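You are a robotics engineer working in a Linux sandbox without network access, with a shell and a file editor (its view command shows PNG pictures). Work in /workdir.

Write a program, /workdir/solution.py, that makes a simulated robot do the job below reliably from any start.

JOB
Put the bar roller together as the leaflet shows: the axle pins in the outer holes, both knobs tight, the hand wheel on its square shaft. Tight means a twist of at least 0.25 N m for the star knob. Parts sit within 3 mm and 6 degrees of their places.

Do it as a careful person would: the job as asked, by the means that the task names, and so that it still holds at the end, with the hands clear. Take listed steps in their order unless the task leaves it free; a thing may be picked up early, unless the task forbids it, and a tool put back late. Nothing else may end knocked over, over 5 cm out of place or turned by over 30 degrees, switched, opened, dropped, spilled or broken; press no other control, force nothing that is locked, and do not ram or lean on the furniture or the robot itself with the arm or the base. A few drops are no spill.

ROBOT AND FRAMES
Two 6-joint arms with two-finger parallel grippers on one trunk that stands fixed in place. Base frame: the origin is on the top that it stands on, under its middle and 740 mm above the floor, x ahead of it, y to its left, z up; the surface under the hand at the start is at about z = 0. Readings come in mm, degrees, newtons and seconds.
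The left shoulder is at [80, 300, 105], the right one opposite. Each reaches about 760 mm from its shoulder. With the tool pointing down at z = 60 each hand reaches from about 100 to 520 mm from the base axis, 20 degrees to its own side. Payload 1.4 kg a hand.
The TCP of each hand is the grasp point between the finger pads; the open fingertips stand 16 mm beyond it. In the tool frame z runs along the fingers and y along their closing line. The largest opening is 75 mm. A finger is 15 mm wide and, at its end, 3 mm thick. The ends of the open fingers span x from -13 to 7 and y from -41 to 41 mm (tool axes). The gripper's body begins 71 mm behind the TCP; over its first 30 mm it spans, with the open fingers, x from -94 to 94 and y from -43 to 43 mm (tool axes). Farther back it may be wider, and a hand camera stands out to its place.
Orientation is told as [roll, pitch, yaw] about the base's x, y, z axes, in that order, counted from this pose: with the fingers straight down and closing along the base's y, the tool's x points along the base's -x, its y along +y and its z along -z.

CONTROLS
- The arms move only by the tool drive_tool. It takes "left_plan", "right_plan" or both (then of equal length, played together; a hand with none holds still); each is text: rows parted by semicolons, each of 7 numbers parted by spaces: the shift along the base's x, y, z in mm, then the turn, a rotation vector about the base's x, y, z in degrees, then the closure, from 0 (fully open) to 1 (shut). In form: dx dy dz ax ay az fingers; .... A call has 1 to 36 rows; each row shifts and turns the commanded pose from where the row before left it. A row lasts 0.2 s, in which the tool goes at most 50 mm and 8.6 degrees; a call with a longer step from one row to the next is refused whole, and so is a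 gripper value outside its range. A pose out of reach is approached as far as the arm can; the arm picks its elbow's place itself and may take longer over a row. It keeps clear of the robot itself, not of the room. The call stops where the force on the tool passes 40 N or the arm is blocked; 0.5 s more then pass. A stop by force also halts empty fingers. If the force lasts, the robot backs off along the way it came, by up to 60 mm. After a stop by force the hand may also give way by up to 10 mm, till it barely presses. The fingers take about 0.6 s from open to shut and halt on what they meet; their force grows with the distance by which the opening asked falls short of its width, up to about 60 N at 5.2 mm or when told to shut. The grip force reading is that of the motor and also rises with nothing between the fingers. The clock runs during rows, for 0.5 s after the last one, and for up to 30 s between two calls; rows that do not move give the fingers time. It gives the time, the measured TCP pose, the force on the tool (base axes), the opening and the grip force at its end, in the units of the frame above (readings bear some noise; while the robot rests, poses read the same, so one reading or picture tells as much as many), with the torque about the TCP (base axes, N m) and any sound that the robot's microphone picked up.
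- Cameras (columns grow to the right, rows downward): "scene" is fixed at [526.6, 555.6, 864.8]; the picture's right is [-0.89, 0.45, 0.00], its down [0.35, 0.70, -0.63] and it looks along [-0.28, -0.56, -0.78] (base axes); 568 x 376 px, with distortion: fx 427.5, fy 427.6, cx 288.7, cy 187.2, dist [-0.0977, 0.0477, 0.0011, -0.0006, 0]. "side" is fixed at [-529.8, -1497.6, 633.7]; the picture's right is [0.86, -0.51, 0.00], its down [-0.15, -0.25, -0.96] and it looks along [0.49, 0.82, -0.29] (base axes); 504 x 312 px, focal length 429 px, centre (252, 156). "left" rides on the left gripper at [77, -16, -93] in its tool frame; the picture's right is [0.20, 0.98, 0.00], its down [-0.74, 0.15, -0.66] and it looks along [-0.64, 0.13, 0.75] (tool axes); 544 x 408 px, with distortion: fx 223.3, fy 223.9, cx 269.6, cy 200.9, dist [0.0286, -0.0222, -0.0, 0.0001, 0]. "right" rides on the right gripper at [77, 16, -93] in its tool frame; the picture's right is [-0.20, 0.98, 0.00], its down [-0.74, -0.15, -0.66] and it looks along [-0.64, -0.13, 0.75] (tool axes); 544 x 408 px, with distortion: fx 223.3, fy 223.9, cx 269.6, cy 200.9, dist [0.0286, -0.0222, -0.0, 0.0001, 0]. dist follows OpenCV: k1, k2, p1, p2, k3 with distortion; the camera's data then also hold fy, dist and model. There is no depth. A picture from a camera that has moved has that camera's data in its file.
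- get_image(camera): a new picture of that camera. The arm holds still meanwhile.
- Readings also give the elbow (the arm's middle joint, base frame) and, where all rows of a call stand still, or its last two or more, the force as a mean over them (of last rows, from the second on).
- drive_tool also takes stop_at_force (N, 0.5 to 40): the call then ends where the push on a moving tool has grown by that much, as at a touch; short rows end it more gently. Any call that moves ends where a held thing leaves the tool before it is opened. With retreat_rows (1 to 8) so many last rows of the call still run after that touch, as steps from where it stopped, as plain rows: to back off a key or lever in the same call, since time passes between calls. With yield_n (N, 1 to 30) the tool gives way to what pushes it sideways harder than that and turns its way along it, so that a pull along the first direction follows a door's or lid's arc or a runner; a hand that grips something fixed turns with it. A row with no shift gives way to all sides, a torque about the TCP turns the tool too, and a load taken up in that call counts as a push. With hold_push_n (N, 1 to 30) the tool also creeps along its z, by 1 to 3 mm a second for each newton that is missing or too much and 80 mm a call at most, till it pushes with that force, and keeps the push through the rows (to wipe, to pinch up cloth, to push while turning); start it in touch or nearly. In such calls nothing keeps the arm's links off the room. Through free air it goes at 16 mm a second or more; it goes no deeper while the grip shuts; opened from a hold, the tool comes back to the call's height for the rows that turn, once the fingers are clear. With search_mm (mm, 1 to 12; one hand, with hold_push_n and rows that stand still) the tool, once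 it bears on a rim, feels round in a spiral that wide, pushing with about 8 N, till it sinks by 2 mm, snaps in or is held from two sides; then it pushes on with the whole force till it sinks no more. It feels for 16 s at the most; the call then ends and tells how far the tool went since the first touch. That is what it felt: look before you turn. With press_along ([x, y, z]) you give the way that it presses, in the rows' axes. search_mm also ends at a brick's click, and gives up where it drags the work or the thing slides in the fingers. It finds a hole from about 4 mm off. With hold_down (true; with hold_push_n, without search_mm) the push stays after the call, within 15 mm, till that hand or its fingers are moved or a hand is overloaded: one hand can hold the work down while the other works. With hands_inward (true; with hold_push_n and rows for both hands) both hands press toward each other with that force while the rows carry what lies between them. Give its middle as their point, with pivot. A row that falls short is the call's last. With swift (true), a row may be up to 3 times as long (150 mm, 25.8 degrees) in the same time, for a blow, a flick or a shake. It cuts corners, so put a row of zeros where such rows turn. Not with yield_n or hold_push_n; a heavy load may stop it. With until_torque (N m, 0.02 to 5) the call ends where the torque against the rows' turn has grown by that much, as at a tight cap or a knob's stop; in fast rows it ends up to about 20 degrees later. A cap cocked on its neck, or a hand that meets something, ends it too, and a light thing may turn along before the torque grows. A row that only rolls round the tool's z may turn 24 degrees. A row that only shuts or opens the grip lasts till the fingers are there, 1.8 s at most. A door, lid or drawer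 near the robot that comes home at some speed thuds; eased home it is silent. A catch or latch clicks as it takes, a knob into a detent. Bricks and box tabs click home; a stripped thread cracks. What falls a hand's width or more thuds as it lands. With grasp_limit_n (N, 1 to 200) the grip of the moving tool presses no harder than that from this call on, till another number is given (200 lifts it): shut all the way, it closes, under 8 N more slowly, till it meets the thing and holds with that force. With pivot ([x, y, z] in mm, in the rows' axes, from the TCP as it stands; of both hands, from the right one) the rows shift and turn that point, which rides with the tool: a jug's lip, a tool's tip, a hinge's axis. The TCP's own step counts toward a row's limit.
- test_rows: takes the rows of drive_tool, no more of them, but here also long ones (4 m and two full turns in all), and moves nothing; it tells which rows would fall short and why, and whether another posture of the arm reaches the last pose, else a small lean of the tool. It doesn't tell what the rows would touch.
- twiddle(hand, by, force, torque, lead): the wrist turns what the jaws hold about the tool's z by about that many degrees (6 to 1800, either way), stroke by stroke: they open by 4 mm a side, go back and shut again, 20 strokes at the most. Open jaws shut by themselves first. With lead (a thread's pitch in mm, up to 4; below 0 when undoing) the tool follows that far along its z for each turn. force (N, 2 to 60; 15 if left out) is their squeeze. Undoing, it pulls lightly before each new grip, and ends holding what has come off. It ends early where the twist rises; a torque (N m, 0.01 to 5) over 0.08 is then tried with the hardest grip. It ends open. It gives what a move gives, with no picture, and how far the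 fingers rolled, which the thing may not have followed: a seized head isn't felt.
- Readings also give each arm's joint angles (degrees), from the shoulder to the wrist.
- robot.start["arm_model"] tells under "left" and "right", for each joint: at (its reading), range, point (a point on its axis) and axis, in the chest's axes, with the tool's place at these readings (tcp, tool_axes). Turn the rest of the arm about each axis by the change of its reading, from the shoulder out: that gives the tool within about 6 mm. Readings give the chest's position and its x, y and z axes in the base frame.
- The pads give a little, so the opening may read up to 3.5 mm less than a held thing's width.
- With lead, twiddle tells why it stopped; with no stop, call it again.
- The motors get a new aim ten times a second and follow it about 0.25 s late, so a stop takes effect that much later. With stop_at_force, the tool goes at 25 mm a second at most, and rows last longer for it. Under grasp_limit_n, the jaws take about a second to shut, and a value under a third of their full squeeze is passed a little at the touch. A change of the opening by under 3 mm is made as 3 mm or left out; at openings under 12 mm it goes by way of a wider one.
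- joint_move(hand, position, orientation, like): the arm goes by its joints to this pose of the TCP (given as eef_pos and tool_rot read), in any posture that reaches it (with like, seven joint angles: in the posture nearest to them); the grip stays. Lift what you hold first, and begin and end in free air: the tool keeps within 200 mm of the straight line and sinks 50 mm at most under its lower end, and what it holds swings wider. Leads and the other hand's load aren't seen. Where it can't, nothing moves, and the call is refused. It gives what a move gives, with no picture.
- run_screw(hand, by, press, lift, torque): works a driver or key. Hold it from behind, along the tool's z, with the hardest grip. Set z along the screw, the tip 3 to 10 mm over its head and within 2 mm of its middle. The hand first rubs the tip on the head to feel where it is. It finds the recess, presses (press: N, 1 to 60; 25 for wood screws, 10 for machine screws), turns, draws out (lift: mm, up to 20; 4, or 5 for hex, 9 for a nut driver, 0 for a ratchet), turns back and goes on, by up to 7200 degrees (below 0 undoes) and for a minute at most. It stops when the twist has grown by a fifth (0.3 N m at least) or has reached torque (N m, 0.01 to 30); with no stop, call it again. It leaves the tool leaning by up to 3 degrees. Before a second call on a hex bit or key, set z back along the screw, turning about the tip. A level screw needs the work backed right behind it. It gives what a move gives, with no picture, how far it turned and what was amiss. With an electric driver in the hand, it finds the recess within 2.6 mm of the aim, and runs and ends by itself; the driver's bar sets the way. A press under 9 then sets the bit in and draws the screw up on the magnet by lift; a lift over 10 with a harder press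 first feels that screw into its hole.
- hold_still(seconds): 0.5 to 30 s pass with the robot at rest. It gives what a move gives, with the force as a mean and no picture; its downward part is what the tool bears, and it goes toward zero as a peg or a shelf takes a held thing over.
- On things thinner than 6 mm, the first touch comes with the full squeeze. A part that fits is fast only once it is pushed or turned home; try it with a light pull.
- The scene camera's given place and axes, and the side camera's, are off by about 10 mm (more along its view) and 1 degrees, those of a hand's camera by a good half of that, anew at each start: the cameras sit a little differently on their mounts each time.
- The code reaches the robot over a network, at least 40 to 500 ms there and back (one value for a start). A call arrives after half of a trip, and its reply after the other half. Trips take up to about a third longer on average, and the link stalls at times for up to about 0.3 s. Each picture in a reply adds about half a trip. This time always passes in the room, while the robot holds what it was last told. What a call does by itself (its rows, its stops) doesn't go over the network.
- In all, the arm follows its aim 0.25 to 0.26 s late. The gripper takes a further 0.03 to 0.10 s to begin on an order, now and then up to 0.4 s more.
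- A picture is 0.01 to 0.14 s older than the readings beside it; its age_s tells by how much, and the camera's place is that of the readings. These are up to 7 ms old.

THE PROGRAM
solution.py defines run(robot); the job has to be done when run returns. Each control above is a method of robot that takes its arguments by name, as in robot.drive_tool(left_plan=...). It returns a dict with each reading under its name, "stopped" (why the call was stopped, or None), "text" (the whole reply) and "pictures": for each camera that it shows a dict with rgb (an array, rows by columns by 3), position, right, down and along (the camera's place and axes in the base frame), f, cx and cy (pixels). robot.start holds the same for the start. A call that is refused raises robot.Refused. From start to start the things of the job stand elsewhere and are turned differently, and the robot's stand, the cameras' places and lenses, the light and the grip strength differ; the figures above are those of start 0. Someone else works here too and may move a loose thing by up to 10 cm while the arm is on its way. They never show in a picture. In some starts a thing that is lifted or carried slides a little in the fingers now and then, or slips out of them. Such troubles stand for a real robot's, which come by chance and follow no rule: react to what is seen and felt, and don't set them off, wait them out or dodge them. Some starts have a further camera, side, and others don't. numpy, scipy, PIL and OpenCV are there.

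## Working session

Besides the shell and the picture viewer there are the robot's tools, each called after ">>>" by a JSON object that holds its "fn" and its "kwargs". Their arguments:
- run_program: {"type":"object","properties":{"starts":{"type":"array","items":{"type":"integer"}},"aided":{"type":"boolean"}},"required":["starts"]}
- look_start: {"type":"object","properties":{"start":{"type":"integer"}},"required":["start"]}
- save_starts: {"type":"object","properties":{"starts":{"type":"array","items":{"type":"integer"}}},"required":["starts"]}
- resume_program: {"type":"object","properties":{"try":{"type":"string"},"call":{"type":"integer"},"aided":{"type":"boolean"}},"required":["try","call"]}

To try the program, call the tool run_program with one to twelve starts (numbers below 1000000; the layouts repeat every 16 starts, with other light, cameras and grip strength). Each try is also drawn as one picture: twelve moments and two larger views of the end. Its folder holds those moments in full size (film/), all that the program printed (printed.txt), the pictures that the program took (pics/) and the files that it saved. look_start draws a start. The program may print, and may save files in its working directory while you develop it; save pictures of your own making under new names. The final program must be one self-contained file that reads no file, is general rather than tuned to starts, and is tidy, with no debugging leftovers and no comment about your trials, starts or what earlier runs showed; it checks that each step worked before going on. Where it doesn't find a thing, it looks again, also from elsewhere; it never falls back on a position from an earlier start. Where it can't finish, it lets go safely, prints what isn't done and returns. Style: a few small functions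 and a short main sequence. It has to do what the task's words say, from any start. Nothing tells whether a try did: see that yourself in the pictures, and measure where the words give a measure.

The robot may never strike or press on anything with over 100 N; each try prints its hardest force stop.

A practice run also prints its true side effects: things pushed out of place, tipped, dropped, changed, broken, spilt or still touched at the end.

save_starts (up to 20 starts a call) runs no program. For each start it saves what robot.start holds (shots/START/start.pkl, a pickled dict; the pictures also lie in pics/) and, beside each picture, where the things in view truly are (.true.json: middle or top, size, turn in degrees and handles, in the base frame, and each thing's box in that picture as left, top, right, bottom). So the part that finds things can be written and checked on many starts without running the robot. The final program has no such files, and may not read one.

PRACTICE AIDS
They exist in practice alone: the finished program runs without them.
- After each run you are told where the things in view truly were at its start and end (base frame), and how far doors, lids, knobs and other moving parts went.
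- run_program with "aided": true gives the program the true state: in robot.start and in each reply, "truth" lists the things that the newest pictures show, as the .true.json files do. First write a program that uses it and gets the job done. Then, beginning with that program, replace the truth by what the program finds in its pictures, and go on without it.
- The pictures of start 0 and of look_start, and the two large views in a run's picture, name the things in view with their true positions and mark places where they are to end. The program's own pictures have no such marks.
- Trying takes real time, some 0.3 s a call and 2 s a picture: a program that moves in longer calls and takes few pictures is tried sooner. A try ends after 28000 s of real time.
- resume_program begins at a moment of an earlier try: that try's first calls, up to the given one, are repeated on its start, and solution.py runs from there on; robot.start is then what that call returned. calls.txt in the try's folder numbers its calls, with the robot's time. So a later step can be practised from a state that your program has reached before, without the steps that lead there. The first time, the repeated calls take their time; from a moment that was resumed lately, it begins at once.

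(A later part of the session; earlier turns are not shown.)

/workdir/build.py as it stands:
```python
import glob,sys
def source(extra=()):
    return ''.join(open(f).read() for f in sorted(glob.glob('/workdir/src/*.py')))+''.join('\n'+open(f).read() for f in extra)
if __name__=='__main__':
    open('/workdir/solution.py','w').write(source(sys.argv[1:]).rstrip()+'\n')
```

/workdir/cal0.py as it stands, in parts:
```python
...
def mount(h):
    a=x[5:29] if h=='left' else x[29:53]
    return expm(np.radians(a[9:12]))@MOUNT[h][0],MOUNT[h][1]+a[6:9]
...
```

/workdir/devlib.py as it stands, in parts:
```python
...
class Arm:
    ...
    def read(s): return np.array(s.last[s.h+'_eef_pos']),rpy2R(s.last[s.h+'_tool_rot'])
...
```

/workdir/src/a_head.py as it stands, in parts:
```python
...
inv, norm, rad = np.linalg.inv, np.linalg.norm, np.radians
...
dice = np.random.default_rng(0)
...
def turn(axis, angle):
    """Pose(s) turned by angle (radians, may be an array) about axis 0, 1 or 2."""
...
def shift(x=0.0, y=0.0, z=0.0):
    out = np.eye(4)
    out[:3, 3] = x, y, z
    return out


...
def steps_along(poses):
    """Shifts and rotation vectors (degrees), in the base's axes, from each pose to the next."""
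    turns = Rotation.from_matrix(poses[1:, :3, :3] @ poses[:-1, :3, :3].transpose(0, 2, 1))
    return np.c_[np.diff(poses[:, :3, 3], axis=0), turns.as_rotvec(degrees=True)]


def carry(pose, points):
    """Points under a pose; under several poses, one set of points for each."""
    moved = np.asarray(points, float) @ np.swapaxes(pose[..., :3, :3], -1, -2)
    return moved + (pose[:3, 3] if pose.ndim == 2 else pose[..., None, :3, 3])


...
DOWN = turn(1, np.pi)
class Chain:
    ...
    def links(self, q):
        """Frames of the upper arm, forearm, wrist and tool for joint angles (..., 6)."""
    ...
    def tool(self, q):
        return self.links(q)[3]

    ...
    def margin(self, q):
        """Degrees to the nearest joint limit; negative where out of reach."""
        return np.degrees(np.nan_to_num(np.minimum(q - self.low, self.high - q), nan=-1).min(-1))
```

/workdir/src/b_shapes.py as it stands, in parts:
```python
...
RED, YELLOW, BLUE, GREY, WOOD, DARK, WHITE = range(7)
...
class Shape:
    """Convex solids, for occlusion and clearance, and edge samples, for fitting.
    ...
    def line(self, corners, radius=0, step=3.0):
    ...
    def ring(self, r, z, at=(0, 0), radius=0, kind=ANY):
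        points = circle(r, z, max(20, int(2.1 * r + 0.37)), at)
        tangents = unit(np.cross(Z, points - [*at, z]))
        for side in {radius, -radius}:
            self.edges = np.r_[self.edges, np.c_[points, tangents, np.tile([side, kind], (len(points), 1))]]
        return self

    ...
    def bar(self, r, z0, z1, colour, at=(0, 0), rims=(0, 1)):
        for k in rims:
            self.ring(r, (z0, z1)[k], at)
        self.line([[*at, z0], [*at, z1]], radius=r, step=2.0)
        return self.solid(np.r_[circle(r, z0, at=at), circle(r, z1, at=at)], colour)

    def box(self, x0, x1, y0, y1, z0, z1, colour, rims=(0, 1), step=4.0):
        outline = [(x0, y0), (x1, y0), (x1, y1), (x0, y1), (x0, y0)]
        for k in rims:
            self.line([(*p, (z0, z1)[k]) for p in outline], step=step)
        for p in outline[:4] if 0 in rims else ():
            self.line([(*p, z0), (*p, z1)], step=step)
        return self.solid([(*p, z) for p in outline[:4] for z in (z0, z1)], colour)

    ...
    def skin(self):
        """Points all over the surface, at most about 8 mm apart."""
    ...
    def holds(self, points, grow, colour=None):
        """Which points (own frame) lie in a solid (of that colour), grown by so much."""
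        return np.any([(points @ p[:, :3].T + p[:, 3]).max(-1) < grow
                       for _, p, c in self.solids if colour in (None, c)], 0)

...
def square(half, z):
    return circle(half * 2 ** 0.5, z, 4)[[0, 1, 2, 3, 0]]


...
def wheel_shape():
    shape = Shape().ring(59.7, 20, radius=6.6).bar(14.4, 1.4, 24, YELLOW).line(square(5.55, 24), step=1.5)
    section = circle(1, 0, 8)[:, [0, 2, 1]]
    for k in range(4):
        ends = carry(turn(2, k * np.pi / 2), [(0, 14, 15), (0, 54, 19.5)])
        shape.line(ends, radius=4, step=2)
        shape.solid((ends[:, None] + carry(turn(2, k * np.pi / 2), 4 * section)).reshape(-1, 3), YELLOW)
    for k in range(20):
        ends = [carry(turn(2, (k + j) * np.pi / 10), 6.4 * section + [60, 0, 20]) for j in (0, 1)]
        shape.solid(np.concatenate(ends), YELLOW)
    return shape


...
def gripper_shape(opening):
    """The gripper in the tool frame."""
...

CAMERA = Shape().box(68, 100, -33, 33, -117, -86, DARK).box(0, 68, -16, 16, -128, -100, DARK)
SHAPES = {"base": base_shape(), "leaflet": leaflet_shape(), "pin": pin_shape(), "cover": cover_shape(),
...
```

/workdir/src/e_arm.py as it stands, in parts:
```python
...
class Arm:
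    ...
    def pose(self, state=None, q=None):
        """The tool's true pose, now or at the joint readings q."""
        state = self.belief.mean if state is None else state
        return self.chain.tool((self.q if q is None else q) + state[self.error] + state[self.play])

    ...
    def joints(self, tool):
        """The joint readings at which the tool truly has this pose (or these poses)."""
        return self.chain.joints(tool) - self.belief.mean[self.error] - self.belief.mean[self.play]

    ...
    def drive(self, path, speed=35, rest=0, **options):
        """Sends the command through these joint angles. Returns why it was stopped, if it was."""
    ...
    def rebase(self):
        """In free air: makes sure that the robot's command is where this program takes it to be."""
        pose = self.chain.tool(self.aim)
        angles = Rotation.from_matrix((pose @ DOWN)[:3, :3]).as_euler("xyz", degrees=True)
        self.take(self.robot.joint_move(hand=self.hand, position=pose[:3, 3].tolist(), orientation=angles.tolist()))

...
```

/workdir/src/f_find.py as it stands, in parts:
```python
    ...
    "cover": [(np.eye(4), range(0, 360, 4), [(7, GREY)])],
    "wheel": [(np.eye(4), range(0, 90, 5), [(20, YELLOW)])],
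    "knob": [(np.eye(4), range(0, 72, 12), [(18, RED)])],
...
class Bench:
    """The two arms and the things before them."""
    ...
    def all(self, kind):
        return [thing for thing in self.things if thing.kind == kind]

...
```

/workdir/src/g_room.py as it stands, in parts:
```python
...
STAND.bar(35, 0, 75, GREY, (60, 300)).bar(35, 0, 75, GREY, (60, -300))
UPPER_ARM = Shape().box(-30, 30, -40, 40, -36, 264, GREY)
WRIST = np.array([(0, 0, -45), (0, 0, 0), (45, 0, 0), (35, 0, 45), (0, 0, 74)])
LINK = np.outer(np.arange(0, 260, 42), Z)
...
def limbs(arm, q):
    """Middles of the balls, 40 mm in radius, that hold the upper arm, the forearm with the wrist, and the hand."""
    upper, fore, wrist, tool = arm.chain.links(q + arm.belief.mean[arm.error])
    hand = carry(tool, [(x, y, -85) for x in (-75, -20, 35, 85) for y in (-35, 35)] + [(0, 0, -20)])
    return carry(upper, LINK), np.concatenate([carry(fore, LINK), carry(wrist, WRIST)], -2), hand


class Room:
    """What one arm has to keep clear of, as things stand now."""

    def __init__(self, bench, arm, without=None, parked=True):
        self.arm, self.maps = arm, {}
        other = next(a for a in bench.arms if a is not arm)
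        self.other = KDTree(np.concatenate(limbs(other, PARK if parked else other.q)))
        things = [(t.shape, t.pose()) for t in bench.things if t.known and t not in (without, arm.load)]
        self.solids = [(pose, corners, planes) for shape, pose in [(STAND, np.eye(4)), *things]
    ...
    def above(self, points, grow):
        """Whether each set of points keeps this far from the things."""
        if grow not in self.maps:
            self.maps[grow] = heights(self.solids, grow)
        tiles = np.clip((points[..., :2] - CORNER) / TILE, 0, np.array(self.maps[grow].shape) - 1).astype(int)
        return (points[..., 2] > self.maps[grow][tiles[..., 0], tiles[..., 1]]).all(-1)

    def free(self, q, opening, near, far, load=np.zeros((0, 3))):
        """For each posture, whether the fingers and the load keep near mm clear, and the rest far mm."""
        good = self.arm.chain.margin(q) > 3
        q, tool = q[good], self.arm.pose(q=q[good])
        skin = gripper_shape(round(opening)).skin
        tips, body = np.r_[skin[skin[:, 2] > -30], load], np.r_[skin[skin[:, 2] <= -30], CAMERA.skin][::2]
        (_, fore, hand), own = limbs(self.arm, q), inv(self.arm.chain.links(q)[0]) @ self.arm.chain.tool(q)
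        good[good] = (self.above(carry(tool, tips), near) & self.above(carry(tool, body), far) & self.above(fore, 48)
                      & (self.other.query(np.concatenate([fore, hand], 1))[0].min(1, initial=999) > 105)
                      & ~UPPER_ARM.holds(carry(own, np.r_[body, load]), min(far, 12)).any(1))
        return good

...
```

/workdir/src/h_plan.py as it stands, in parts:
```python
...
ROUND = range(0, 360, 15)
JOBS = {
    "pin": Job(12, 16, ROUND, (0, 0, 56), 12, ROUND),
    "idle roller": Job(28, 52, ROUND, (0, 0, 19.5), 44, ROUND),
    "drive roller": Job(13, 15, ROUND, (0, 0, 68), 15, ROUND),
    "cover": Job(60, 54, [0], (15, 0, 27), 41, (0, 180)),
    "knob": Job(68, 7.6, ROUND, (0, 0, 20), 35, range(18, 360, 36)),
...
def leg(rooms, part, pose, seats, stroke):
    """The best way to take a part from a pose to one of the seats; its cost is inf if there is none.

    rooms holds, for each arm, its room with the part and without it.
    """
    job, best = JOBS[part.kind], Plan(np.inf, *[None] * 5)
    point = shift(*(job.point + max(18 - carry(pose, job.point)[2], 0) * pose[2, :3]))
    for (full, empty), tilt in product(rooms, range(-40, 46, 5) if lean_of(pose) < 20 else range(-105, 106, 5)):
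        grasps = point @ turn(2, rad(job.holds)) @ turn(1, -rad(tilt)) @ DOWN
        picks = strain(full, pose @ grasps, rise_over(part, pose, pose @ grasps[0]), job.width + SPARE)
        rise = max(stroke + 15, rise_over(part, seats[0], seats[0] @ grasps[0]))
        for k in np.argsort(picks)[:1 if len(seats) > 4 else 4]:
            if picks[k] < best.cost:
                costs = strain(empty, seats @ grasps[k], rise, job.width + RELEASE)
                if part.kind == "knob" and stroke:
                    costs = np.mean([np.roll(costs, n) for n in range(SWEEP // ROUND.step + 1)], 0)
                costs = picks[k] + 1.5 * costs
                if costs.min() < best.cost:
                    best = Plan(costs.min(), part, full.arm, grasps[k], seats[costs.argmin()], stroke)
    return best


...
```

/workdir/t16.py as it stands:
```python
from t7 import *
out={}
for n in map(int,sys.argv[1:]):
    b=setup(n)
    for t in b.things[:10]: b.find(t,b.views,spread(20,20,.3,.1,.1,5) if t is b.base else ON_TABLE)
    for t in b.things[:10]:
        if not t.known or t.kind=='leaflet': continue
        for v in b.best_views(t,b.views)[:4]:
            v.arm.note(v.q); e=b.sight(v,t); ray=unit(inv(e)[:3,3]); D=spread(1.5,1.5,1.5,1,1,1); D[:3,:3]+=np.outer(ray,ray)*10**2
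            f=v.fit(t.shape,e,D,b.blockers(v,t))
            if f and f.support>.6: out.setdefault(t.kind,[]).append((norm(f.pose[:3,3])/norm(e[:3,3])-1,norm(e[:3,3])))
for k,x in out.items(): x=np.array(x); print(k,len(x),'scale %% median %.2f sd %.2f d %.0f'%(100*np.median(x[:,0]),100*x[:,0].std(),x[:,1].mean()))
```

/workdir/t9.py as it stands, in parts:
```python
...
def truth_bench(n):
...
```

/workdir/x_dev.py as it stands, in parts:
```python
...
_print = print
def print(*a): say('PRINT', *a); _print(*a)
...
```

```bash
cd /workdir && python3 - <<'E'
import re
s=open('src/b_shapes.py').read()
s=s.replace("shape = Shape().ring(59.7, 20, radius=6.6).bar(14.4, 1.4, 24, YELLOW).line(square(5.55, 24), step=1.5)","shape = Shape().ring(58, 18, radius=6.45).bar(14, 0, 22, YELLOW).line(square(5.4, 22), step=1.5)")
s=s.replace("[(0, 14, 15), (0, 54, 19.5)]","[(0, 14, 13.2), (0, 52, 17.5)]").replace("6.4 * section + [60, 0, 20]","6.3 * section + [58, 0, 18]")
open('src/b_shapes.py','w').write(s)
E
sed -i 's/range(0, 90, 5), \[(20, YELLOW)\]/range(0, 90, 5), [(18, YELLOW)]/' src/f_find.py
(python3 t16.py 0 2 3 | grep wheel) &
python3 - <<'E'
import pickle,numpy as np
np.set_printoptions(precision=2,suppress=True,linewidth=200,floatmode='fixed')
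G=pickle.load(open('/workdir/runs/019_start11/glides.pkl','rb')); d=np.degrees
print(d(G[0][9]))
for n,h,load,learn,st,q0,goal,aim,q,lead in G[:22]:
    print(n,'L' if learn else '-',(load or '-')[:2],'move',d(q-q0),'trail',d(aim-q))
E
wait
```

```text
[[-0.16 -1.66 -1.26 -1.00 -0.23 -0.25]
 [ 0.04  0.07 -0.22 -0.31  0.47  0.08]]
453 L - move [ 0.02  0.42  0.67 -1.28  0.98  0.38] trail [-0.26  0.78  0.17 -0.50  0.56  0.35]
454 L - move [-0.06  0.18  0.32 -0.01 -0.06  0.01] trail [-0.12  0.85  0.03  0.22  0.65  0.47]
456 L - move [ 0.14  1.39  6.17 -7.17  0.12  0.30] trail [ 0.00  0.84  0.33 -0.61  0.71  0.31]
457 L - move [-0.13  0.17  0.36  0.03  0.00 -0.05] trail [-0.08  0.63  0.03  0.13  0.68  0.36]
459 L - move [ 0.26 -0.76 -0.83  0.02  0.22  0.21] trail [ 0.04 -1.01 -0.55  0.03  0.62  0.16]
460 L - move [-0.09  0.29  0.56  0.13  0.18 -0.32] trail [ 0.14  1.05  0.27 -0.09  0.45 -0.06]
461 L - move [ 0.05  0.69 -0.06  0.06 -0.15  0.34] trail [ 0.08  0.52  0.40 -0.83 -0.26  0.11]
464 L wh move [-0.01 -1.20 -6.11  7.03 -0.29 -0.05] trail [ 0.00 -1.59 -1.07  0.28 -0.11  0.11]
468 L wh move [-0.03  0.60  0.77 -1.61 -0.54  0.06] trail [ 0.26  0.22 -0.19 -0.77 -0.43 -0.28]
469 L wh move [ 0.07 -0.56 -0.39 -0.21 -0.10  0.01] trail [ 0.22 -1.51 -1.14 -0.59 -0.40 -0.31]
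470 L wh move [ 0.02  0.31 -0.42  0.29 -0.07 -0.06] trail [ 0.22  0.35 -0.73  0.00 -0.35 -0.27]
471 L wh move [ 0.03 -0.41  0.73 -0.32  0.01  0.03] trail [ 0.21 -1.39 -0.25 -0.52 -0.36 -0.31]
473 L wh move [ 0.11 -0.31  1.42 -1.32  0.39  0.09] trail [ 0.12 -1.39  0.17 -0.87  0.28  0.15]
474 L wh move [-0.14  0.49  0.19 -0.28 -0.48 -0.31] trail [-0.05  0.18  0.10 -0.69 -0.19 -0.03]
476 L wh move [-0.02 -0.29  0.37  0.10  0.30  0.19] trail [-0.03 -1.51 -0.27  0.09  0.33  0.20]
477 L wh move [-0.03 -0.14 -0.80  0.29 -0.11  0.13] trail [-0.00 -1.39 -0.59 -0.20 -0.39  0.07]
478 L wh move [ 0.22  0.31  0.98 -0.77  0.01 -0.25] trail [-0.04  0.25 -0.47 -0.28 -0.43 -0.10]
479 L wh move [-0.27 -0.09 -0.19  0.14 -0.14  0.12] trail [-0.03 -1.58 -1.21  0.43 -0.30  0.20]
480 - wh move [ 0.09 -0.65  1.94 -1.59  0.07 -0.03] trail [ 0.10 -1.25  0.08 -0.92  0.46  0.23]
482 - wh move [-0.07 -0.03  0.17 -0.24  0.05  0.12] trail [-0.06  0.56  1.08 -1.75  0.52  0.14]
484 - wh move [-0.01  0.61 -1.22  1.14  0.05 -0.08] trail [-0.14  0.26 -1.38  0.46  0.48 -0.20]
486 L wh move [-0.02 -0.25 -0.63  0.49  0.09 -0.04] trail [-0.12 -1.48 -0.72  0.03  0.42 -0.16]
wheel 12 scale % median 0.79 sd 0.37 d 467
```

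```bash
cd /workdir && cat > t18.py <<'E'
from t9 import *
def why(room,q,opening,near,far):
    s=room; m=s.arm.chain.margin(q)
    if m<=3: return 'j' if m>-50 else '.'
    q=q[None]; tool=s.arm.pose(q=q); skin=gripper_shape(round(opening)).skin
    tips,body=skin[skin[:,2]>-30],np.r_[skin[skin[:,2]<=-30],CAMERA.skin][::2]
    (_,fore,hand),own=limbs(s.arm,q),inv(s.arm.chain.links(q)[0])@s.arm.chain.tool(q)
    for c,ok in (('t',s.above(carry(tool,tips),near)),('b',s.above(carry(tool,body),far)),('f',s.above(fore,48)),('o',s.other.query(np.concatenate([fore,hand],1))[0].min(1)>105),('u',~UPPER_ARM.holds(carry(own,body),min(far,12)).any(1))):
        if not ok[0]: return c
    return '+'
for n in map(int,sys.argv[1:]):
    b=truth_bench(n); part=min(b.all('knob'),key=lambda t:norm(t.pose()[:2,3]-[60,-300])); job=JOBS['knob']; print(n,part.pose()[:3,3],[ (t.kind,t.pose()[:2,3].round()) for t in b.things if 0<norm((t.pose()-part.pose())[:2,3])<160])
    for arm in b.arms[::-1][:2 if n==1 else 1]:
      room=Room(b,arm)
      for tilt in range(-50,51,10):
        T=part.pose()@shift(*job.point)@turn(2,rad(job.holds))@turn(1,-rad(tilt))@DOWN
        print(arm.hand[0],'%3d'%tilt,' '.join(why(room,arm.joints(t),51,2.5,7)+why(room,arm.joints(shift(z=35)@t),51,7,12) for t in T))
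E
python3 t18.py 1 8 9
```

```text
1 [ 142. -246.    0.] [('base', array([ 214., -178.])), ('knob', array([  44., -167.]))]
r -50 bb bb bb jj bb bb tb tb tb tb
r -40 bb bu bt jj bt bb tu tb tb tb
r -30 bu bu bt jj bj bb tu tb tb tu
r -20 uu uu bb jj bj bb tu tb tb tu
r -10 uu uu bb jj bb bb uu uu bu uu
r   0 uu uu bu jj jj bu uu uu uu uu
r  10 uu uu jj .. jj bu uu uu uu uu
r  20 bu uu jj .. jj jj uu uu bu bu
r  30 bu jj jj .. jj jj bu bu bb bb
r  40 bu jj jj .. .. jj jj bb bb bb
r  50 jj jj jj .. .. jj jj jj jj bj
l -50 .. jj bb .. .. .. .. .. .. jj
l -40 .. jj bt .. .. .. .. .. .. jj
l -30 .. jj bt .. .. .. .. .. .. jj
l -20 .. jj b. .. .. .. .. .. .. jj
l -10 .. jj .. .. .. .. .. .. .. jj
l   0 .. .. .. .. .. .. .. .. .. ..
l  10 .. .. .. .. .. .. .. .. .. ..
l  20 .. .. .. .. .. b. .. .. .. ..
l  30 .. .. .. .. oo oo bo .. .. ..
l  40 .. .. .. .. bo oo bo b. .. ..
l  50 .. .. .. .. bb bo bb bb .. ..
8 [ 144. -330.    0.] [('cover', array([ 216., -469.])), ('knob', array([ 231., -220.]))]
r -50 bb bb bb tt bb tt tb bb tb bb
r -40 bu bu bb tt bj tt bb bb bb bu
r -30 bu uu bb tt jj tt bb bu bu uu
r -20 uu uu bb tj jj tt bb uu uu uu
r -10 uu uu bb tt jj tt bb uu uu uu
r   0 uu bu bu jj .. tt bu bu uu uu
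r  10 uu bu bu jj .. jj bu bu uu uu
r  20 bu bb jj jj .. jj jj bb bu bu
r  30 bu bb jj jj .. jj jj bb bu bb
r  40 bb jj jj jj .. jj jj jj bb jb
r  50 jj jj jj .. .. .. jj jj jj jj
9 [ 160. -345.    0.] [('knob', array([ 145., -479.]))]
r -50 bb bb bb b+ bb bb bu bb jb bb
r -40 bb bu bu bu bu bu bu bb bj bb
r -30 bb bu bu uu uu uu uu bb bj bj
r -20 bb uu uu uu uu uu uu bb bj bb
r -10 bu uu uu uu uu uu uu bb jj jj
r   0 bu uu uu uu uu uu uu bu jj jj
r  10 bu uu uu uu uu uu uu jj jj jj
r  20 jj uu uu bu bu uu uu jj .. jj
r  30 jj uu uu bb bb uu jj jj .. jj
r  40 jj jj bu bb bb bu jj jj .. ..
r  50 jj jj jj bb bb jj jj jj .. ..
```

```bash
cd /workdir && cat > x_exp.py <<'E'
def experiment(robot):
    b = Bench(robot); arm = b.arms[1]; arm.rebase(); out = []
    arm.drive([rad([0, -5, 95, 85, 90, 0])], rest=1); arm.rebase()
    here = arm.chain.tool(arm.aim)
    for side in (0, 15, -15):
      for tilt in (-40, -30, -20, -10, 0, 10, 20, 30):
        for yaw in (-100, -80, -60, -40, -20, 0, 30, 60, 90):
            R = turn(2, rad(yaw)) @ turn(0, rad(side)) @ turn(1, -rad(tilt)) @ DOWN
            rs = np.r_[220, np.arange(170, 55, -4)]
            poses = np.array([here, shift(300, -300, 80) @ R] + [shift(60 + r, -300, 24) @ R for r in rs])
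            if arm.chain.margin(arm.chain.joints(poses[3])) < 0: continue
            plan = ";".join(" ".join(f"{v:.4f}" for v in (*row, 0.36)) for row in steps_along(poses))
            r = robot._r.test_rows(right_plan=plan)
            out.append((side, tilt, yaw, rs, poses, r['text']))
    pickle.dump(out, open('oracle.pkl', 'wb')); _print(len(out)); _print(out[3][-1][:900])
E
python3 build.py x_dev.py x_exp.py
```

```text
(no output)
```

>>> {"fn": "run_program", "kwargs": {"starts": [8], "aided": true}}

```text
start 8: the program ran to its end; ended at 74 s after 218 calls; force stops 0; side effects: none; picture: runs/020_start8/film.png
truly, at the start (base frame, mm): axle pin middle [317.0, 167.0, 39.0], turned -108.0 degrees; idle roller middle [452.0, 195.0, 15.0], turned 129.0 degrees; axle pin middle [304.0, 124.0, 39.0], turned -108.0 degrees; idle roller middle [73.0, -119.0, 15.0], turned 87.0 degrees; drive roller middle [382.0, 21.0, 22.0], turned 74.0 degrees; cover plate middle [219.0, -442.0, 15.0], turned -6.0 degrees; hand wheel middle [498.0, -422.0, 14.0], turned -44.0 degrees; star knob middle [144.0, -330.0, 11.0], turned 1.0 degrees; star knob middle [231.0, -220.0, 11.0], turned -12.0 degrees; axle block middle [298.0, 105.0, 11.0], turned -108.0 degrees; leaflet middle [556.0, -69.0, 133.0], turned -88.0 degrees
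truly, at the end (base frame, mm): axle pin middle [317.0, 167.0, 39.0], turned -108.0 degrees; idle roller middle [452.0, 195.0, 15.0], turned 129.0 degrees; axle pin middle [304.0, 124.0, 39.0], turned -108.0 degrees; idle roller middle [73.0, -119.0, 15.0], turned 87.0 degrees; drive roller middle [382.0, 21.0, 22.0], turned 74.0 degrees; cover plate middle [219.0, -442.0, 15.0], turned -6.0 degrees; hand wheel middle [498.0, -422.0, 14.0], turned -44.0 degrees; star knob middle [144.0, -330.0, 11.0], turned 1.0 degrees; star knob middle [231.0, -220.0, 11.0], turned -12.0 degrees; axle block middle [298.0, 105.0, 11.0], turned -108.0 degrees; leaflet middle [556.0, -69.0, 133.0], turned -88.0 degrees
215
right hand would fall short: row 1, 31 (row 1: joint 4 at its end (1 is at the shoulder); short by 70.0 mm and 40.0 degrees; no clear posture reaches the last pose from here; it does with the tool turned by [19.0, 23.0, 0.0] degrees about the base axes)
calls 3 sim 4 s cpu 0 s
```

```bash
cd /workdir && cat > t19.py <<'E'
from t9 import *
import re,collections
O=pickle.load(open('runs/020_start8/oracle.pkl','rb')); b=truth_bench(8); arm=b.arms[1]
print(collections.Counter(re.sub(r'[-\d.]+','#',o[-1])[:200] for o in O).most_common(8))
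for o in O[::23]: print(o[:3],o[-1][:230])
E
python3 t19.py
```

```text
[("right hand would fall short: row #, #, #, #, #, #, #, #, #, #, #, #, #, #, #, #, #, #, #, #, #, #, #, #, #, #, #, #, # (row #: the arm would meet the robot's body; short by # mm and # degrees; no clea", 16), ("right hand would fall short: row #, #, #, #, #, #, #, #, #, #, #, #, #, #, #, # (row #: the arm would meet the robot's body; short by # mm and # degrees; no clear posture reaches the last pose from he", 15), ("right hand would fall short: row #, #, #, #, #, #, #, #, #, #, #, #, # (row #: the arm would meet the robot's body; short by # mm and # degrees; no clear posture reaches the last pose from here)", 15), ("right hand would fall short: row #, #, #, #, #, #, #, #, #, #, #, #, #, #, #, #, #, # (row #: the arm would meet the robot's body; short by # mm and # degrees; no clear posture reaches the last pose f", 15), ("right hand would fall short: row #, #, #, #, #, #, #, #, #, #, #, #, #, #, #, #, #, #, # (row #: the arm would meet the robot's body; short by # mm and # degrees; no clear posture reaches the last pos", 14), ("right hand would fall short: row #, #, #, #, #, #, #, #, #, #, #, #, #, # (row #: the arm would meet the robot's body; short by # mm and # degrees; no clear posture reaches the last pose from here)", 13), ("right hand would fall short: row #, #, #, #, #, #, #, #, #, #, #, #, #, #, #, #, # (row #: the arm would meet the robot's body; short by # mm and # degrees; no clear posture reaches the last pose from", 12), ("right hand would fall short: row #, #, #, #, #, #, #, #, #, #, #, # (row #: the arm would meet the robot's body; short by # mm and # degrees; no clear posture reaches the last pose from here)", 11)]
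(0, -40, -100) right hand would fall short: row 16, 17, 18, 19, 20, 21, 22, 23, 24, 25, 26, 27, 28, 29, 30, 31 (row 16: the arm would meet the robot's body; short by 4.0 mm and 0.0 degrees; no clear posture reaches the last pose from here)
(0, -20, 0) right hand would fall short: row 16, 17, 18, 19, 20, 21, 22, 23, 24, 25, 26, 27, 28, 29, 30, 31 (row 16: the arm would meet the robot's body; short by 4.0 mm and 0.0 degrees; no clear posture reaches the last pose from here; it do
(0, 10, -80) right hand would fall short: row 13, 14, 15, 16, 17, 18, 19, 20, 21, 22, 23, 24, 25, 26, 27, 28, 29, 30, 31 (row 13: the arm would meet the robot's body; short by 4.0 mm and 0.0 degrees; no clear posture reaches the last pose from
(0, 30, 30) right hand would fall short: row 4, 5, 6, 7, 8, 9, 10, 11, 12, 13, 14, 15, 16, 17, 18, 19, 20, 21, 22, 23, 24, 25, 26, 27, 28, 29, 30, 31 (row 4: the arm would meet the robot's body; short by 5.0 mm and 0.0 degrees; no clear postu
(15, -20, -60) right hand would fall short: row 23, 24, 25, 26, 27, 28, 29, 30, 31 (row 23: the arm would meet the robot's body; short by 6.0 mm and 0.0 degrees; no clear posture reaches the last pose from here)
(15, 0, 60) right hand would fall short: row 19, 20, 21, 22, 23, 24, 25, 26, 27, 28, 29, 30, 31 (row 19: the arm would meet the robot's body; short by 3.0 mm and 0.0 degrees; no clear posture reaches the last pose from here)
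(15, 30, -20) right hand would fall short: row 3, 4, 5, 6, 7, 8, 9, 10, 11, 12, 13, 14, 15, 16, 17, 18, 19, 20, 21, 22, 23, 24, 25, 26, 27, 28, 29, 30, 31 (row 3: the arm would meet the robot's body; short by 4.0 mm and 0.0 degrees; no clear po
(-15, -20, -100) right hand would fall short: row 18, 19, 20, 21, 22, 23, 24, 25, 26, 27, 28, 29, 30, 31 (row 18: the arm would meet the robot's body; short by 5.0 mm and 0.0 degrees; no clear posture reaches the last pose from here)
(-15, 0, 0) right hand would fall short: row 10, 11, 12, 13, 14, 15, 16, 17, 18, 19, 20, 21, 22, 23, 24, 25, 26, 27, 28, 29, 30, 31 (row 10: the arm would meet the robot's body; short by 5.0 mm and 0.0 degrees; no clear posture reaches the la
(-15, 30, -80) right hand would fall short: row 18, 19, 20, 21, 22, 23, 24, 25, 26, 27, 28, 29, 30, 31 (row 18: the arm would meet the robot's body; short by 6.0 mm and 0.0 degrees; no clear posture reaches the last pose from here)
```

```bash
cd /workdir && cat > t19.py <<'E'
from t9 import *
import re,collections
O=pickle.load(open('runs/020_start8/oracle.pkl','rb')); b=truth_bench(8); arm=b.arms[1]; tab={}; D=[]
for side,tilt,yaw,rs,poses,text in O:
    m=re.search(r'short: row ([\d, ]+) \(row \d+: ([^;]*);',text)
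    if not m: tab[side,tilt,yaw]=' <58 '; continue
    rows=[int(x) for x in m[1].split(',')]; k=rows[-1]
    while k-1 in rows: k-=1
    body='body' in m[2] and rows[0]==k
    r=rs[max(k-3,0)]   # last good radius
    tab[side,tilt,yaw]='%4d%s'%(r,' ' if body else 'j' if 'joint' in m[2] else '?')
    if body and k>4: D.append((arm.chain.joints(poses[k-1]),arm.chain.joints(poses[k]),(side,tilt,yaw)))
pickle.dump(D,open('oracle_q.pkl','wb'))
if __name__=='__main__':
  for side in (0,15,-15):
    print('side',side,'yaw',(-100, -80, -60, -40, -20, 0, 30, 60, 90))
    for tilt in (-40, -30, -20, -10, 0, 10, 20, 30): print('%3d'%tilt,' '.join(tab.get((side,tilt,y),'  -- ') for y in (-100, -80, -60, -40, -20, 0, 30, 60, 90)))
E
python3 t19.py
```

```text
side 0 yaw (-100, -80, -60, -40, -20, 0, 30, 60, 90)
-40  122    94    78    62j   70j   82j   90j   98   110 
-30  126   106    78    66    82j   98j  106   102   118 
-20  130   118    90    66    94   122   126   102   122 
-10  130   126   106    78   106   142   142   110   126 
  0  134   130   118    94   122   162   154   118   126 
 10  134   134   126   106   142   220   166   126   130 
 20  130   134   134   118   154   220   220   130   130 
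 30  150j  130   134   122   150   220   170   134   130 
side 15 yaw (-100, -80, -60, -40, -20, 0, 30, 60, 90)
-40  122   106    90    90j   90j   82j   78j   82j  102 
-30  126   106    94    98   106   102j   86j   78j  106 
-20  134   122    94   102   126   122    98    90   110 
-10  138   134   106   110   138   146   110   102   110 
  0  142   138   122   110   154   162   118   110   114 
 10  146   138   130   130   166   220   134   114   114 
 20  146   142   134   122   220   220   146   122   114 
 30   --   138   138   130   220   220   146   126   110 
side -15 yaw (-100, -80, -60, -40, -20, 0, 30, 60, 90)
-40  118    90j   82j   70j  220j  220j   98j  130   130 
-30  114    98    82j   70j  220j   74j  122   142   114 
-20  114   106    90    70   <58    94   142   142   122 
-10  114   110    98    78    66   118   158   134   126 
  0  114   114   106    90    74   146   220   126   134 
 10  114   114   110    98   102   220   220   122   138 
 20  110   118   118   110   110   220   220   130   142 
 30  110   114   122   118   158   220   220   134   146 
```

```bash
cd /workdir && cat > t20.py <<'E'
from t9 import *
from scipy.optimize import least_squares
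D=pickle.load(open('oracle_q.pkl','rb')); b=truth_bench(8); arm=b.arms[1]
Q=np.array([(a+c)/2 for a,c,_ in D]); ok=np.isfinite(Q).all(1); Q=Q[ok]; K=[d[2] for d,o in zip(D,ok) if o]
L=arm.chain.links(Q); own=inv(L[0])@L[3]; print(len(Q),arm.mount[:3,3])
def seg(p,a,c):
    a,c=np.array(a,float),np.array(c,float); t=np.clip((p-a)@(c-a)/((c-a)@(c-a)),0,1); return norm(p-a-t[...,None]*(c-a),axis=-1)
cam=carry(own,[(85,18,-102)])[:,0]; rail=carry(own,[(-94,0,-80)])[:,0]; 
for k,c,r in list(zip(K,cam,rail)):
    if k[0]==0 and k[1] in(-30,-10,10): print(k,'cam',c.round(),'rail',r.round())
E
python3 t20.py
```

```text
172 [ 77.88  15.99 -93.6 ]
(0, -30, -100) cam [ 67. 123.  40.] rail [127.  -0. -79.]
(0, -30, -80) cam [ 50. 100.  47.] rail [150.  -0. -67.]
(0, -30, -60) cam [28. 72. 49.] rail [150.  -0. -64.]
(0, -30, -40) cam [21. 51. 50.] rail [154.  -0. -62.]
(0, -30, 30) cam [ 46. -17.  57.] rail [204.   0. -32.]
(0, -30, 60) cam [ 34. -49.  51.] rail [174.   0. -53.]
(0, -30, 90) cam [ 36. -86.  47.] rail [142.   0. -72.]
(0, -10, -100) cam [ 88. 135.  -5.] rail [107. -32. -73.]
(0, -10, -80) cam [ 72. 121.  10.] rail [139. -27. -70.]
(0, -10, -60) cam [42. 96. 22.] rail [146. -20. -71.]
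(0, -10, -40) cam [10. 65. 33.] rail [132. -12. -76.]
(0, -10, -20) cam [29. 46. 28.] rail [178.  -7. -62.]
(0, -10, 0) cam [56. 18. 30.] rail [224.   0. -35.]
(0, -10, 30) cam [ 53. -30.  29.] rail [215.  12. -41.]
(0, -10, 60) cam [ 25. -68.  28.] rail [150.  20. -69.]
(0, -10, 90) cam [  49. -110.   16.] rail [122.  30. -73.]
(0, 10, -100) cam [120. 114. -64.] rail [ 99. -64. -41.]
(0, 10, -80) cam [ 89. 116. -46.] rail [122. -62. -54.]
(0, 10, -60) cam [ 53. 105. -28.] rail [134. -52. -68.]
(0, 10, -40) cam [12. 82. -3.] rail [125. -37. -80.]
(0, 10, -20) cam [28. 53. -9.] rail [180. -20. -76.]
(0, 10, 30) cam [ 44. -38. -12.] rail [205.  30. -62.]
(0, 10, 60) cam [ 28. -84. -12.] rail [134.  52. -68.]
(0, 10, 90) cam [  69. -113.  -36.] rail [106.  64. -48.]
```

```bash
cd /workdir && cat >> t20.py <<'E'
tool=L[3]; skin=gripper_shape(48).skin
def clear(p,parts=False):
    camp=np.array([(p[0],p[1],p[2])]); out=[]
    body=Shape().box(-p[4],p[5],-p[6],p[6],-92,-p[7],DARK).solids[0][0]
    g=np.stack(np.meshgrid(np.linspace(-p[4],p[5],14),np.linspace(-p[6],p[6],7),[-92,-(92+p[7])/2,-p[7]]),-1).reshape(-1,3)
    for pts,r in ((camp,p[3]),(g,0),(skin[skin[:,2]>-42][::3],0)):
        o,w=carry(own,pts),carry(tool,pts)
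        out+=[seg(o,(0,0,0),(0,0,264)).min(1)-p[8]-r, seg(o,(0,-p[10],0),(0,p[10],0)).min(1)-p[9]-r, seg(w,(60,-300,0),(60,-300,p[12])).min(1)-p[11]-r]
    return np.array(out) if parts else np.min(out,0)
p0=np.array([85,18,-102,18,94,8,43,70, 30,36,15,36,60.]); best=None
for k in range(6):
    r=least_squares(lambda p:np.r_[clear(p),(p-p0)*.1],p0+dice.normal(size=13)*4*(k>0),loss='soft_l1',f_scale=2)
    if best is None or r.cost<best.cost: best=r
print(best.x.round(1),best.cost); c=clear(best.x,True); print(np.bincount(c.argmin(0),minlength=9),c.min(0).std(),np.sort(c.min(0))[[0,3,10,-10,-4,-1]])
E
python3 t20.py | tail -2
```

```text
[  83.4   19.7 -110.6   42.   116.1   30.6   90.3   57.7   17.6   -1.    34.7   47.2   -0. ] 726.7185539456563
[ 45  15   0 101   1   5   0   0   5] 4.359681506411512 [-11.78  -9.77  -7.12   5.54   8.99  20.61]
```

```bash
cd /workdir && sed -i '/^tool=L/,$d;/^for k,c,r/,$d' t20.py && cat >> t20.py <<'E'
tool=L[3]; skin=gripper_shape(48).skin
def clear(p,parts=False):
    out=[]
    for pts,r in ((np.array([p[:3]]),p[3]),(skin,0)):
        o,w=carry(own,pts),carry(tool,pts)
        out+=[seg(o,(p[9],0,0),(p[9],0,264)).min(1)-p[4]-r, seg(o,(0,-p[6],0),(0,p[6],0)).min(1)-p[5]-r, seg(w,(60,-300,0),(60,-300,p[8])).min(1)-p[7]-r]
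    return np.array(out) if parts else np.min(out,0)
p0=np.array([85,18,-102,14, 36,40,15,40,60.,0]); best=None
for k in range(6):
    r=least_squares(lambda p:np.r_[clear(p),(p-p0)*.1],p0+dice.normal(size=10)*4*(k>0),loss='soft_l1',f_scale=2)
    if best is None or r.cost<best.cost: best=r
print(best.x.round(1),best.cost); c=clear(best.x,True); print(np.bincount(c.argmin(0),minlength=6),c.min(0).std(),np.sort(c.min(0))[[0,3,10,-10,-4,-1]])
for side in (0,15,-15):
    for tilt in (-40, -30, -20, -10, 0, 10, 20, 30):
        print('%3d %3d'%(side,tilt),' '.join('%4.0f/%d'%(c[:,K.index((side,tilt,y))].min(),c[:,K.index((side,tilt,y))].argmin()) if (side,tilt,y) in K else '   -- ' for y in (-100, -80, -60, -40, -20, 0, 30, 60, 90)))
E
python3 t20.py
```

```text
172 [ 77.88  15.99 -93.6 ]
[  75.9   18.7 -114.9   12.5   39.4   33.2   26.6   42.8   60.    16.7] 688.3630243839195
[ 43  10   0 111   6   2] 4.255678693518555 [-10.79  -9.57  -7.58   5.52   8.38  20.52]
  0 -40    6/3   -1/3    3/5    --     --     --     --    -4/0    1/3
  0 -30    7/3   -2/3   -3/3   -3/5    --     --    -8/0   -1/0    2/3
  0 -20    9/3    2/3   -4/3   -5/3   -2/0    1/0   -1/0    2/0    3/3
  0 -10    6/3    4/3   -3/3   -8/3   -1/0    3/0    2/0    0/3    5/3
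  0   0    5/3    6/3   -0/3   -7/3    2/0    4/0    1/0   -0/3    2/3
  0  10    2/3    8/3   -0/3  -10/3    2/1    --    -1/0   -0/3    3/3
  0  20   -3/3    7/3    2/3  -10/3   -0/1    --     --    -2/3    2/3
  0  30    --     3/3    1/3  -10/3   -3/1    --     --     1/3    1/3
 15 -40   -1/3    8/3   -4/0    --     --     --     --     --     2/3
 15 -30   -2/3   -5/3    1/0   -7/0   -6/0    --     --     --     2/3
 15 -20   -0/4   -3/3   -3/3   -7/0    0/0   -3/0   -0/0   -3/3    3/3
 15 -10    4/4    2/3   -8/3   -1/0   -1/0    2/0    2/0    1/3    1/3
 15   0    3/3    4/3   -6/3   -1/1    2/0    0/0    1/0    2/3    3/3
 15  10    4/3    2/3   -5/3    2/1    2/0    --     1/0   -1/3    2/3
 15  20   -0/4    4/3   -2/3   -3/3    --     --    -2/0    2/3    1/3
 15  30    --    -1/3    2/3    1/4    --     --    -2/1    3/3   -2/3
-15 -40   11/3    --     --     --     --     --     --    -2/0    2/0
-15 -30    5/3   -1/3    --     --     --     --    -2/0    4/0   -8/3
-15 -20    3/3    2/3   -3/3   -4/3    --     0/0   -0/0    3/0   -6/3
-15 -10    1/3    2/3   -3/3   -6/3   -6/3    1/0   -1/0    1/0   -4/4
-15   0   -1/3    4/3   -2/3   -5/3   -9/3    2/0    --    -5/1    0/3
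-15  10   -1/3    2/3   -4/3   -8/3    1/1    --     --   -11/3    1/3
-15  20   -5/3    4/3   -1/3   -8/3   -2/1    --     --    -5/3    2/3
-15  30   -3/3    0/3   -0/3   -9/3   21/1    --     --    -1/3    2/4
```

```bash
cd /workdir && grep -h '!!' runs/*/log.txt | sed -E 's/^\[[0-9]+ [0-9]+s\]//; s/[0-9.-]+/#/g' | sort | uniq -c | sort -rn | cut -c1-330 | head -12; python3 - <<'E'
import pickle,glob
for f in sorted(glob.glob('/workdir/runs/01[2-8]*/log.pkl')):
    for c in pickle.load(open(f,'rb'))[2]:
        if 'body' in c[3]['text'] or 'out of reach' in c[3]['text']: print(f,c[0],c[3]['stopped'],repr(c[3]['text'][:400])); break
E
```

```text
      5  !! drive_tool ['stopped in row # (right hand): the torque grew by the amount asked; the commanded pose is now the measured one']
      2  !! twiddle ['fingers rolled: #', 'stopped: the arm has no room for the strokes']
      2  !! drive_tool ['stopped in row # (left hand): it sank and bears again, or is held from two sides; the commanded pose is now the measured one']
      1  !! twiddle ['fingers rolled: #', 'stopped: the grip shut on nothing']
```

```bash
cd /workdir && python3 - <<'E'
s=open('src/g_room.py').read()
s=s.replace('''UPPER_ARM = Shape().box(-30, 30, -40, 40, -36, 264, GREY)
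''','')
s=s.replace('''class Room:''','''def self_gap(arm, q, points):
    """For each posture, how far these points of the tool keep from the arm's own upper arm."""
    upper, _, _, tool = arm.chain.links(q)
    own = carry(inv(upper) @ tool, points)
    return norm(own - np.clip(own, (14, 0, 0), (14, 0, 264)), axis=-1).min(-1, initial=999) - 38


class Room:''')
s=s.replace('''        tips, body = np.r_[skin[skin[:, 2] > -30], load], np.r_[skin[skin[:, 2] <= -30], CAMERA.skin][::2]
        (_, fore, hand), own = limbs(self.arm, q), inv(self.arm.chain.links(q)[0]) @ self.arm.chain.tool(q)
''','''        tips = np.r_[skin[skin[:, 2] > -30], load]
        body = np.r_[skin[skin[:, 2] <= -30], CAMERA.skin * [1, np.sign(self.arm.mount[1, 3]), 1]][::2]
        _, fore, hand = limbs(self.arm, q)
''')
s=s.replace("& ~UPPER_ARM.holds(carry(own, np.r_[body, load]), min(far, 12)).any(1))","& (self_gap(self.arm, q, np.r_[body, load]) > far / 4))")
open('src/g_room.py','w').write(s)
s=open('src/b_shapes.py').read()
s=s.replace("CAMERA = Shape().box(68, 100, -33, 33, -117, -86, DARK).box(0, 68, -16, 16, -128, -100, DARK)","CAMERA = Shape().bar(16, -122, -88, DARK, (80, 18)).box(0, 68, -8, 24, -128, -100, DARK)")
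open('src/b_shapes.py','w').write(s)
s=open('src/h_plan.py').read()
s=s.replace('''    point = shift(*(job.point''','''    holds = ROUND if part.kind == "knob" and not stroke else job.holds
    point = shift(*(job.point''')
s=s.replace("grasps = point @ turn(2, rad(job.holds))","grasps = point @ turn(2, rad(holds))")
open('src/h_plan.py','w').write(s)
E
cat > t20.py <<'E'
from t9 import *
D=pickle.load(open('oracle_q.pkl','rb')); b=truth_bench(8); arm=b.arms[1]
Q=np.array([(a+c)/2 for a,c,_ in D]); K=[d[2] for d in D]
c=self_gap(arm,Q,np.r_[gripper_shape(48).skin,CAMERA.skin])
for side in (0,):
    for tilt in (-40, -30, -20, -10, 0, 10, 20, 30):
        print('%3d %3d'%(side,tilt),' '.join('%4.0f'%(c[K.index((side,tilt,y))]) if (side,tilt,y) in K else '  --' for y in (-100, -80, -60, -40, -20, 0, 30, 60, 90)))
E
python3 t20.py; (python3 t9.py 1 9 > /tmp/a.txt & python3 t9.py 8 >/tmp/b.txt; wait; cat /tmp/a.txt /tmp/b.txt)
```

```text
  0 -40    9    3    7   --   --   --   --   -6    5
  0 -30   10    2    1  -11   --   --  -16   -1    5
  0 -20   12    5   -1  -12   -9   -9   -9    3    6
  0 -10    8    8    1   -5   -8   -6   -4    4    8
  0   0    8    9    3   -4   -8   -4   -4    3    5
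  0  10    5   11    3   -7   -4   --   -3    3    6
  0  20    0   10    5   -7   -4   --   --    2    5
  0  30   --    6    4   -8   -5   --   --    4    4
1 pi r0.8 t10 r-4/5 | pi r3.2 t30 r-33/-85 | id r2.1 t15 r24/6 | id r5.6 t45 r-27/-86 | dr r1.7 t5 r-31/1 | co r1.4 t10 r13/33 | kn r1.0 t10 r-60/-98 | kn NONE | wh r0.4 t10 r-16/-13 7s
9 pi r0.8 t10 r0/6 | pi r0.8 t10 r5/-3 | id r1.7 t10 r7/6 | id r1.6 t10 r3/-3 | dr r1.9 t10 r7/6 | co r1.1 t15 r-21/-82 RELAY(408,-427,-120°)1s | co r1.7 t10 r95/23 | kn r0.7 t10 r-10/-79 | kn r2.6 t0 r35/-6 | wh r2.2 t25 r-43/70 5s
8 pi r1.6 t15 r3/5 | pi r2.6 t25 r4/-85 | id r1.8 t10 r40/4 | id l1.7 t15 r84/-46 RELAY(400,118,-15°)1s | id r3.4 t25 r6/76 | dr r1.7 t100 r57/-13 RELAY(345,-28,60° L)1s | dr l8.8 t75 r88/10 | co r3.3 t5 r-114/-42 RELAY(185,-482,0°)1s | co r1.4 t10 r-49/22 | kn r1.4 t10 r-49/-72 | kn r5.0 t25 r16/21 RELAY(160,-322,0°)0s | kn r3.8 t0 r29/-12 | wh r0.7 t10 r-16/-23 7s
```

```bash
cd /workdir && cat > t20.py <<'E'
from t9 import *
from scipy.optimize import least_squares
D=pickle.load(open('oracle_q.pkl','rb')); b=truth_bench(8); arm=b.arms[1]
Q=np.array([(a+c)/2 for a,c,_ in D]); K=[d[2] for d in D]
L=arm.chain.links(Q); own=inv(L[0])@L[3]; tool=L[3]
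def clear(p,parts=False):
    B=p[6:].reshape(-1,4); pts=np.r_[B[:,:3],B[1:,:3]*[1,-1,1]]; r=np.r_[B[:,3],B[1:,3]]
    o,w=carry(own,pts),carry(tool,pts)
    a=norm(o-np.clip(o,(p[0],-p[1],p[2]),(p[0],p[1],264)),axis=-1)-p[3]-r
    f=norm(w-np.clip(w,(60,-300,0),(60,-300,p[4])),axis=-1)-p[5]-r
    out=np.c_[a,f]; return out if parts else out.min(1)
p0=np.array([0,10,0,36, 50,40, 85,18,-102,16, -20,35,-75,20, -80,35,-70,20, -44,0,-120,35, -15,35,-35,12.]); best=None
for k in range(12):
    r=least_squares(lambda p:np.r_[clear(p),(p-p0)*.12],p0+dice.normal(size=len(p0))*8*(k>0),loss='soft_l1',f_scale=2)
    if best is None or r.cost<best.cost: best=r
print(best.x[:6].round(1),best.x[6:].reshape(-1,4).round(1),best.cost); c=clear(best.x,True); print(np.bincount(c.argmin(1),minlength=18),c.min(1).std(),np.sort(c.min(1))[[0,3,10,-10,-4,-1]])
E
python3 t20.py
```

```text
[14.8  0.  -2.8 42.7 53.2 45.5] [[  74.    17.8 -116.6   12.4]
 [  -9.8   45.1  -72.7   11.4]
 [ -64.9   50.2  -69.7   11.8]
 [ -46.1    3.1 -112.2   27.2]
 [  -8.5   37.4  -33.7   19.5]] 461.8171468979956
[58 32  1  1  2 65  4  1  8  0  0  0  0  0  0  0  0  0] 3.259874419100168 [-8.9  -5.57 -4.51  4.93  9.2  15.06]
```

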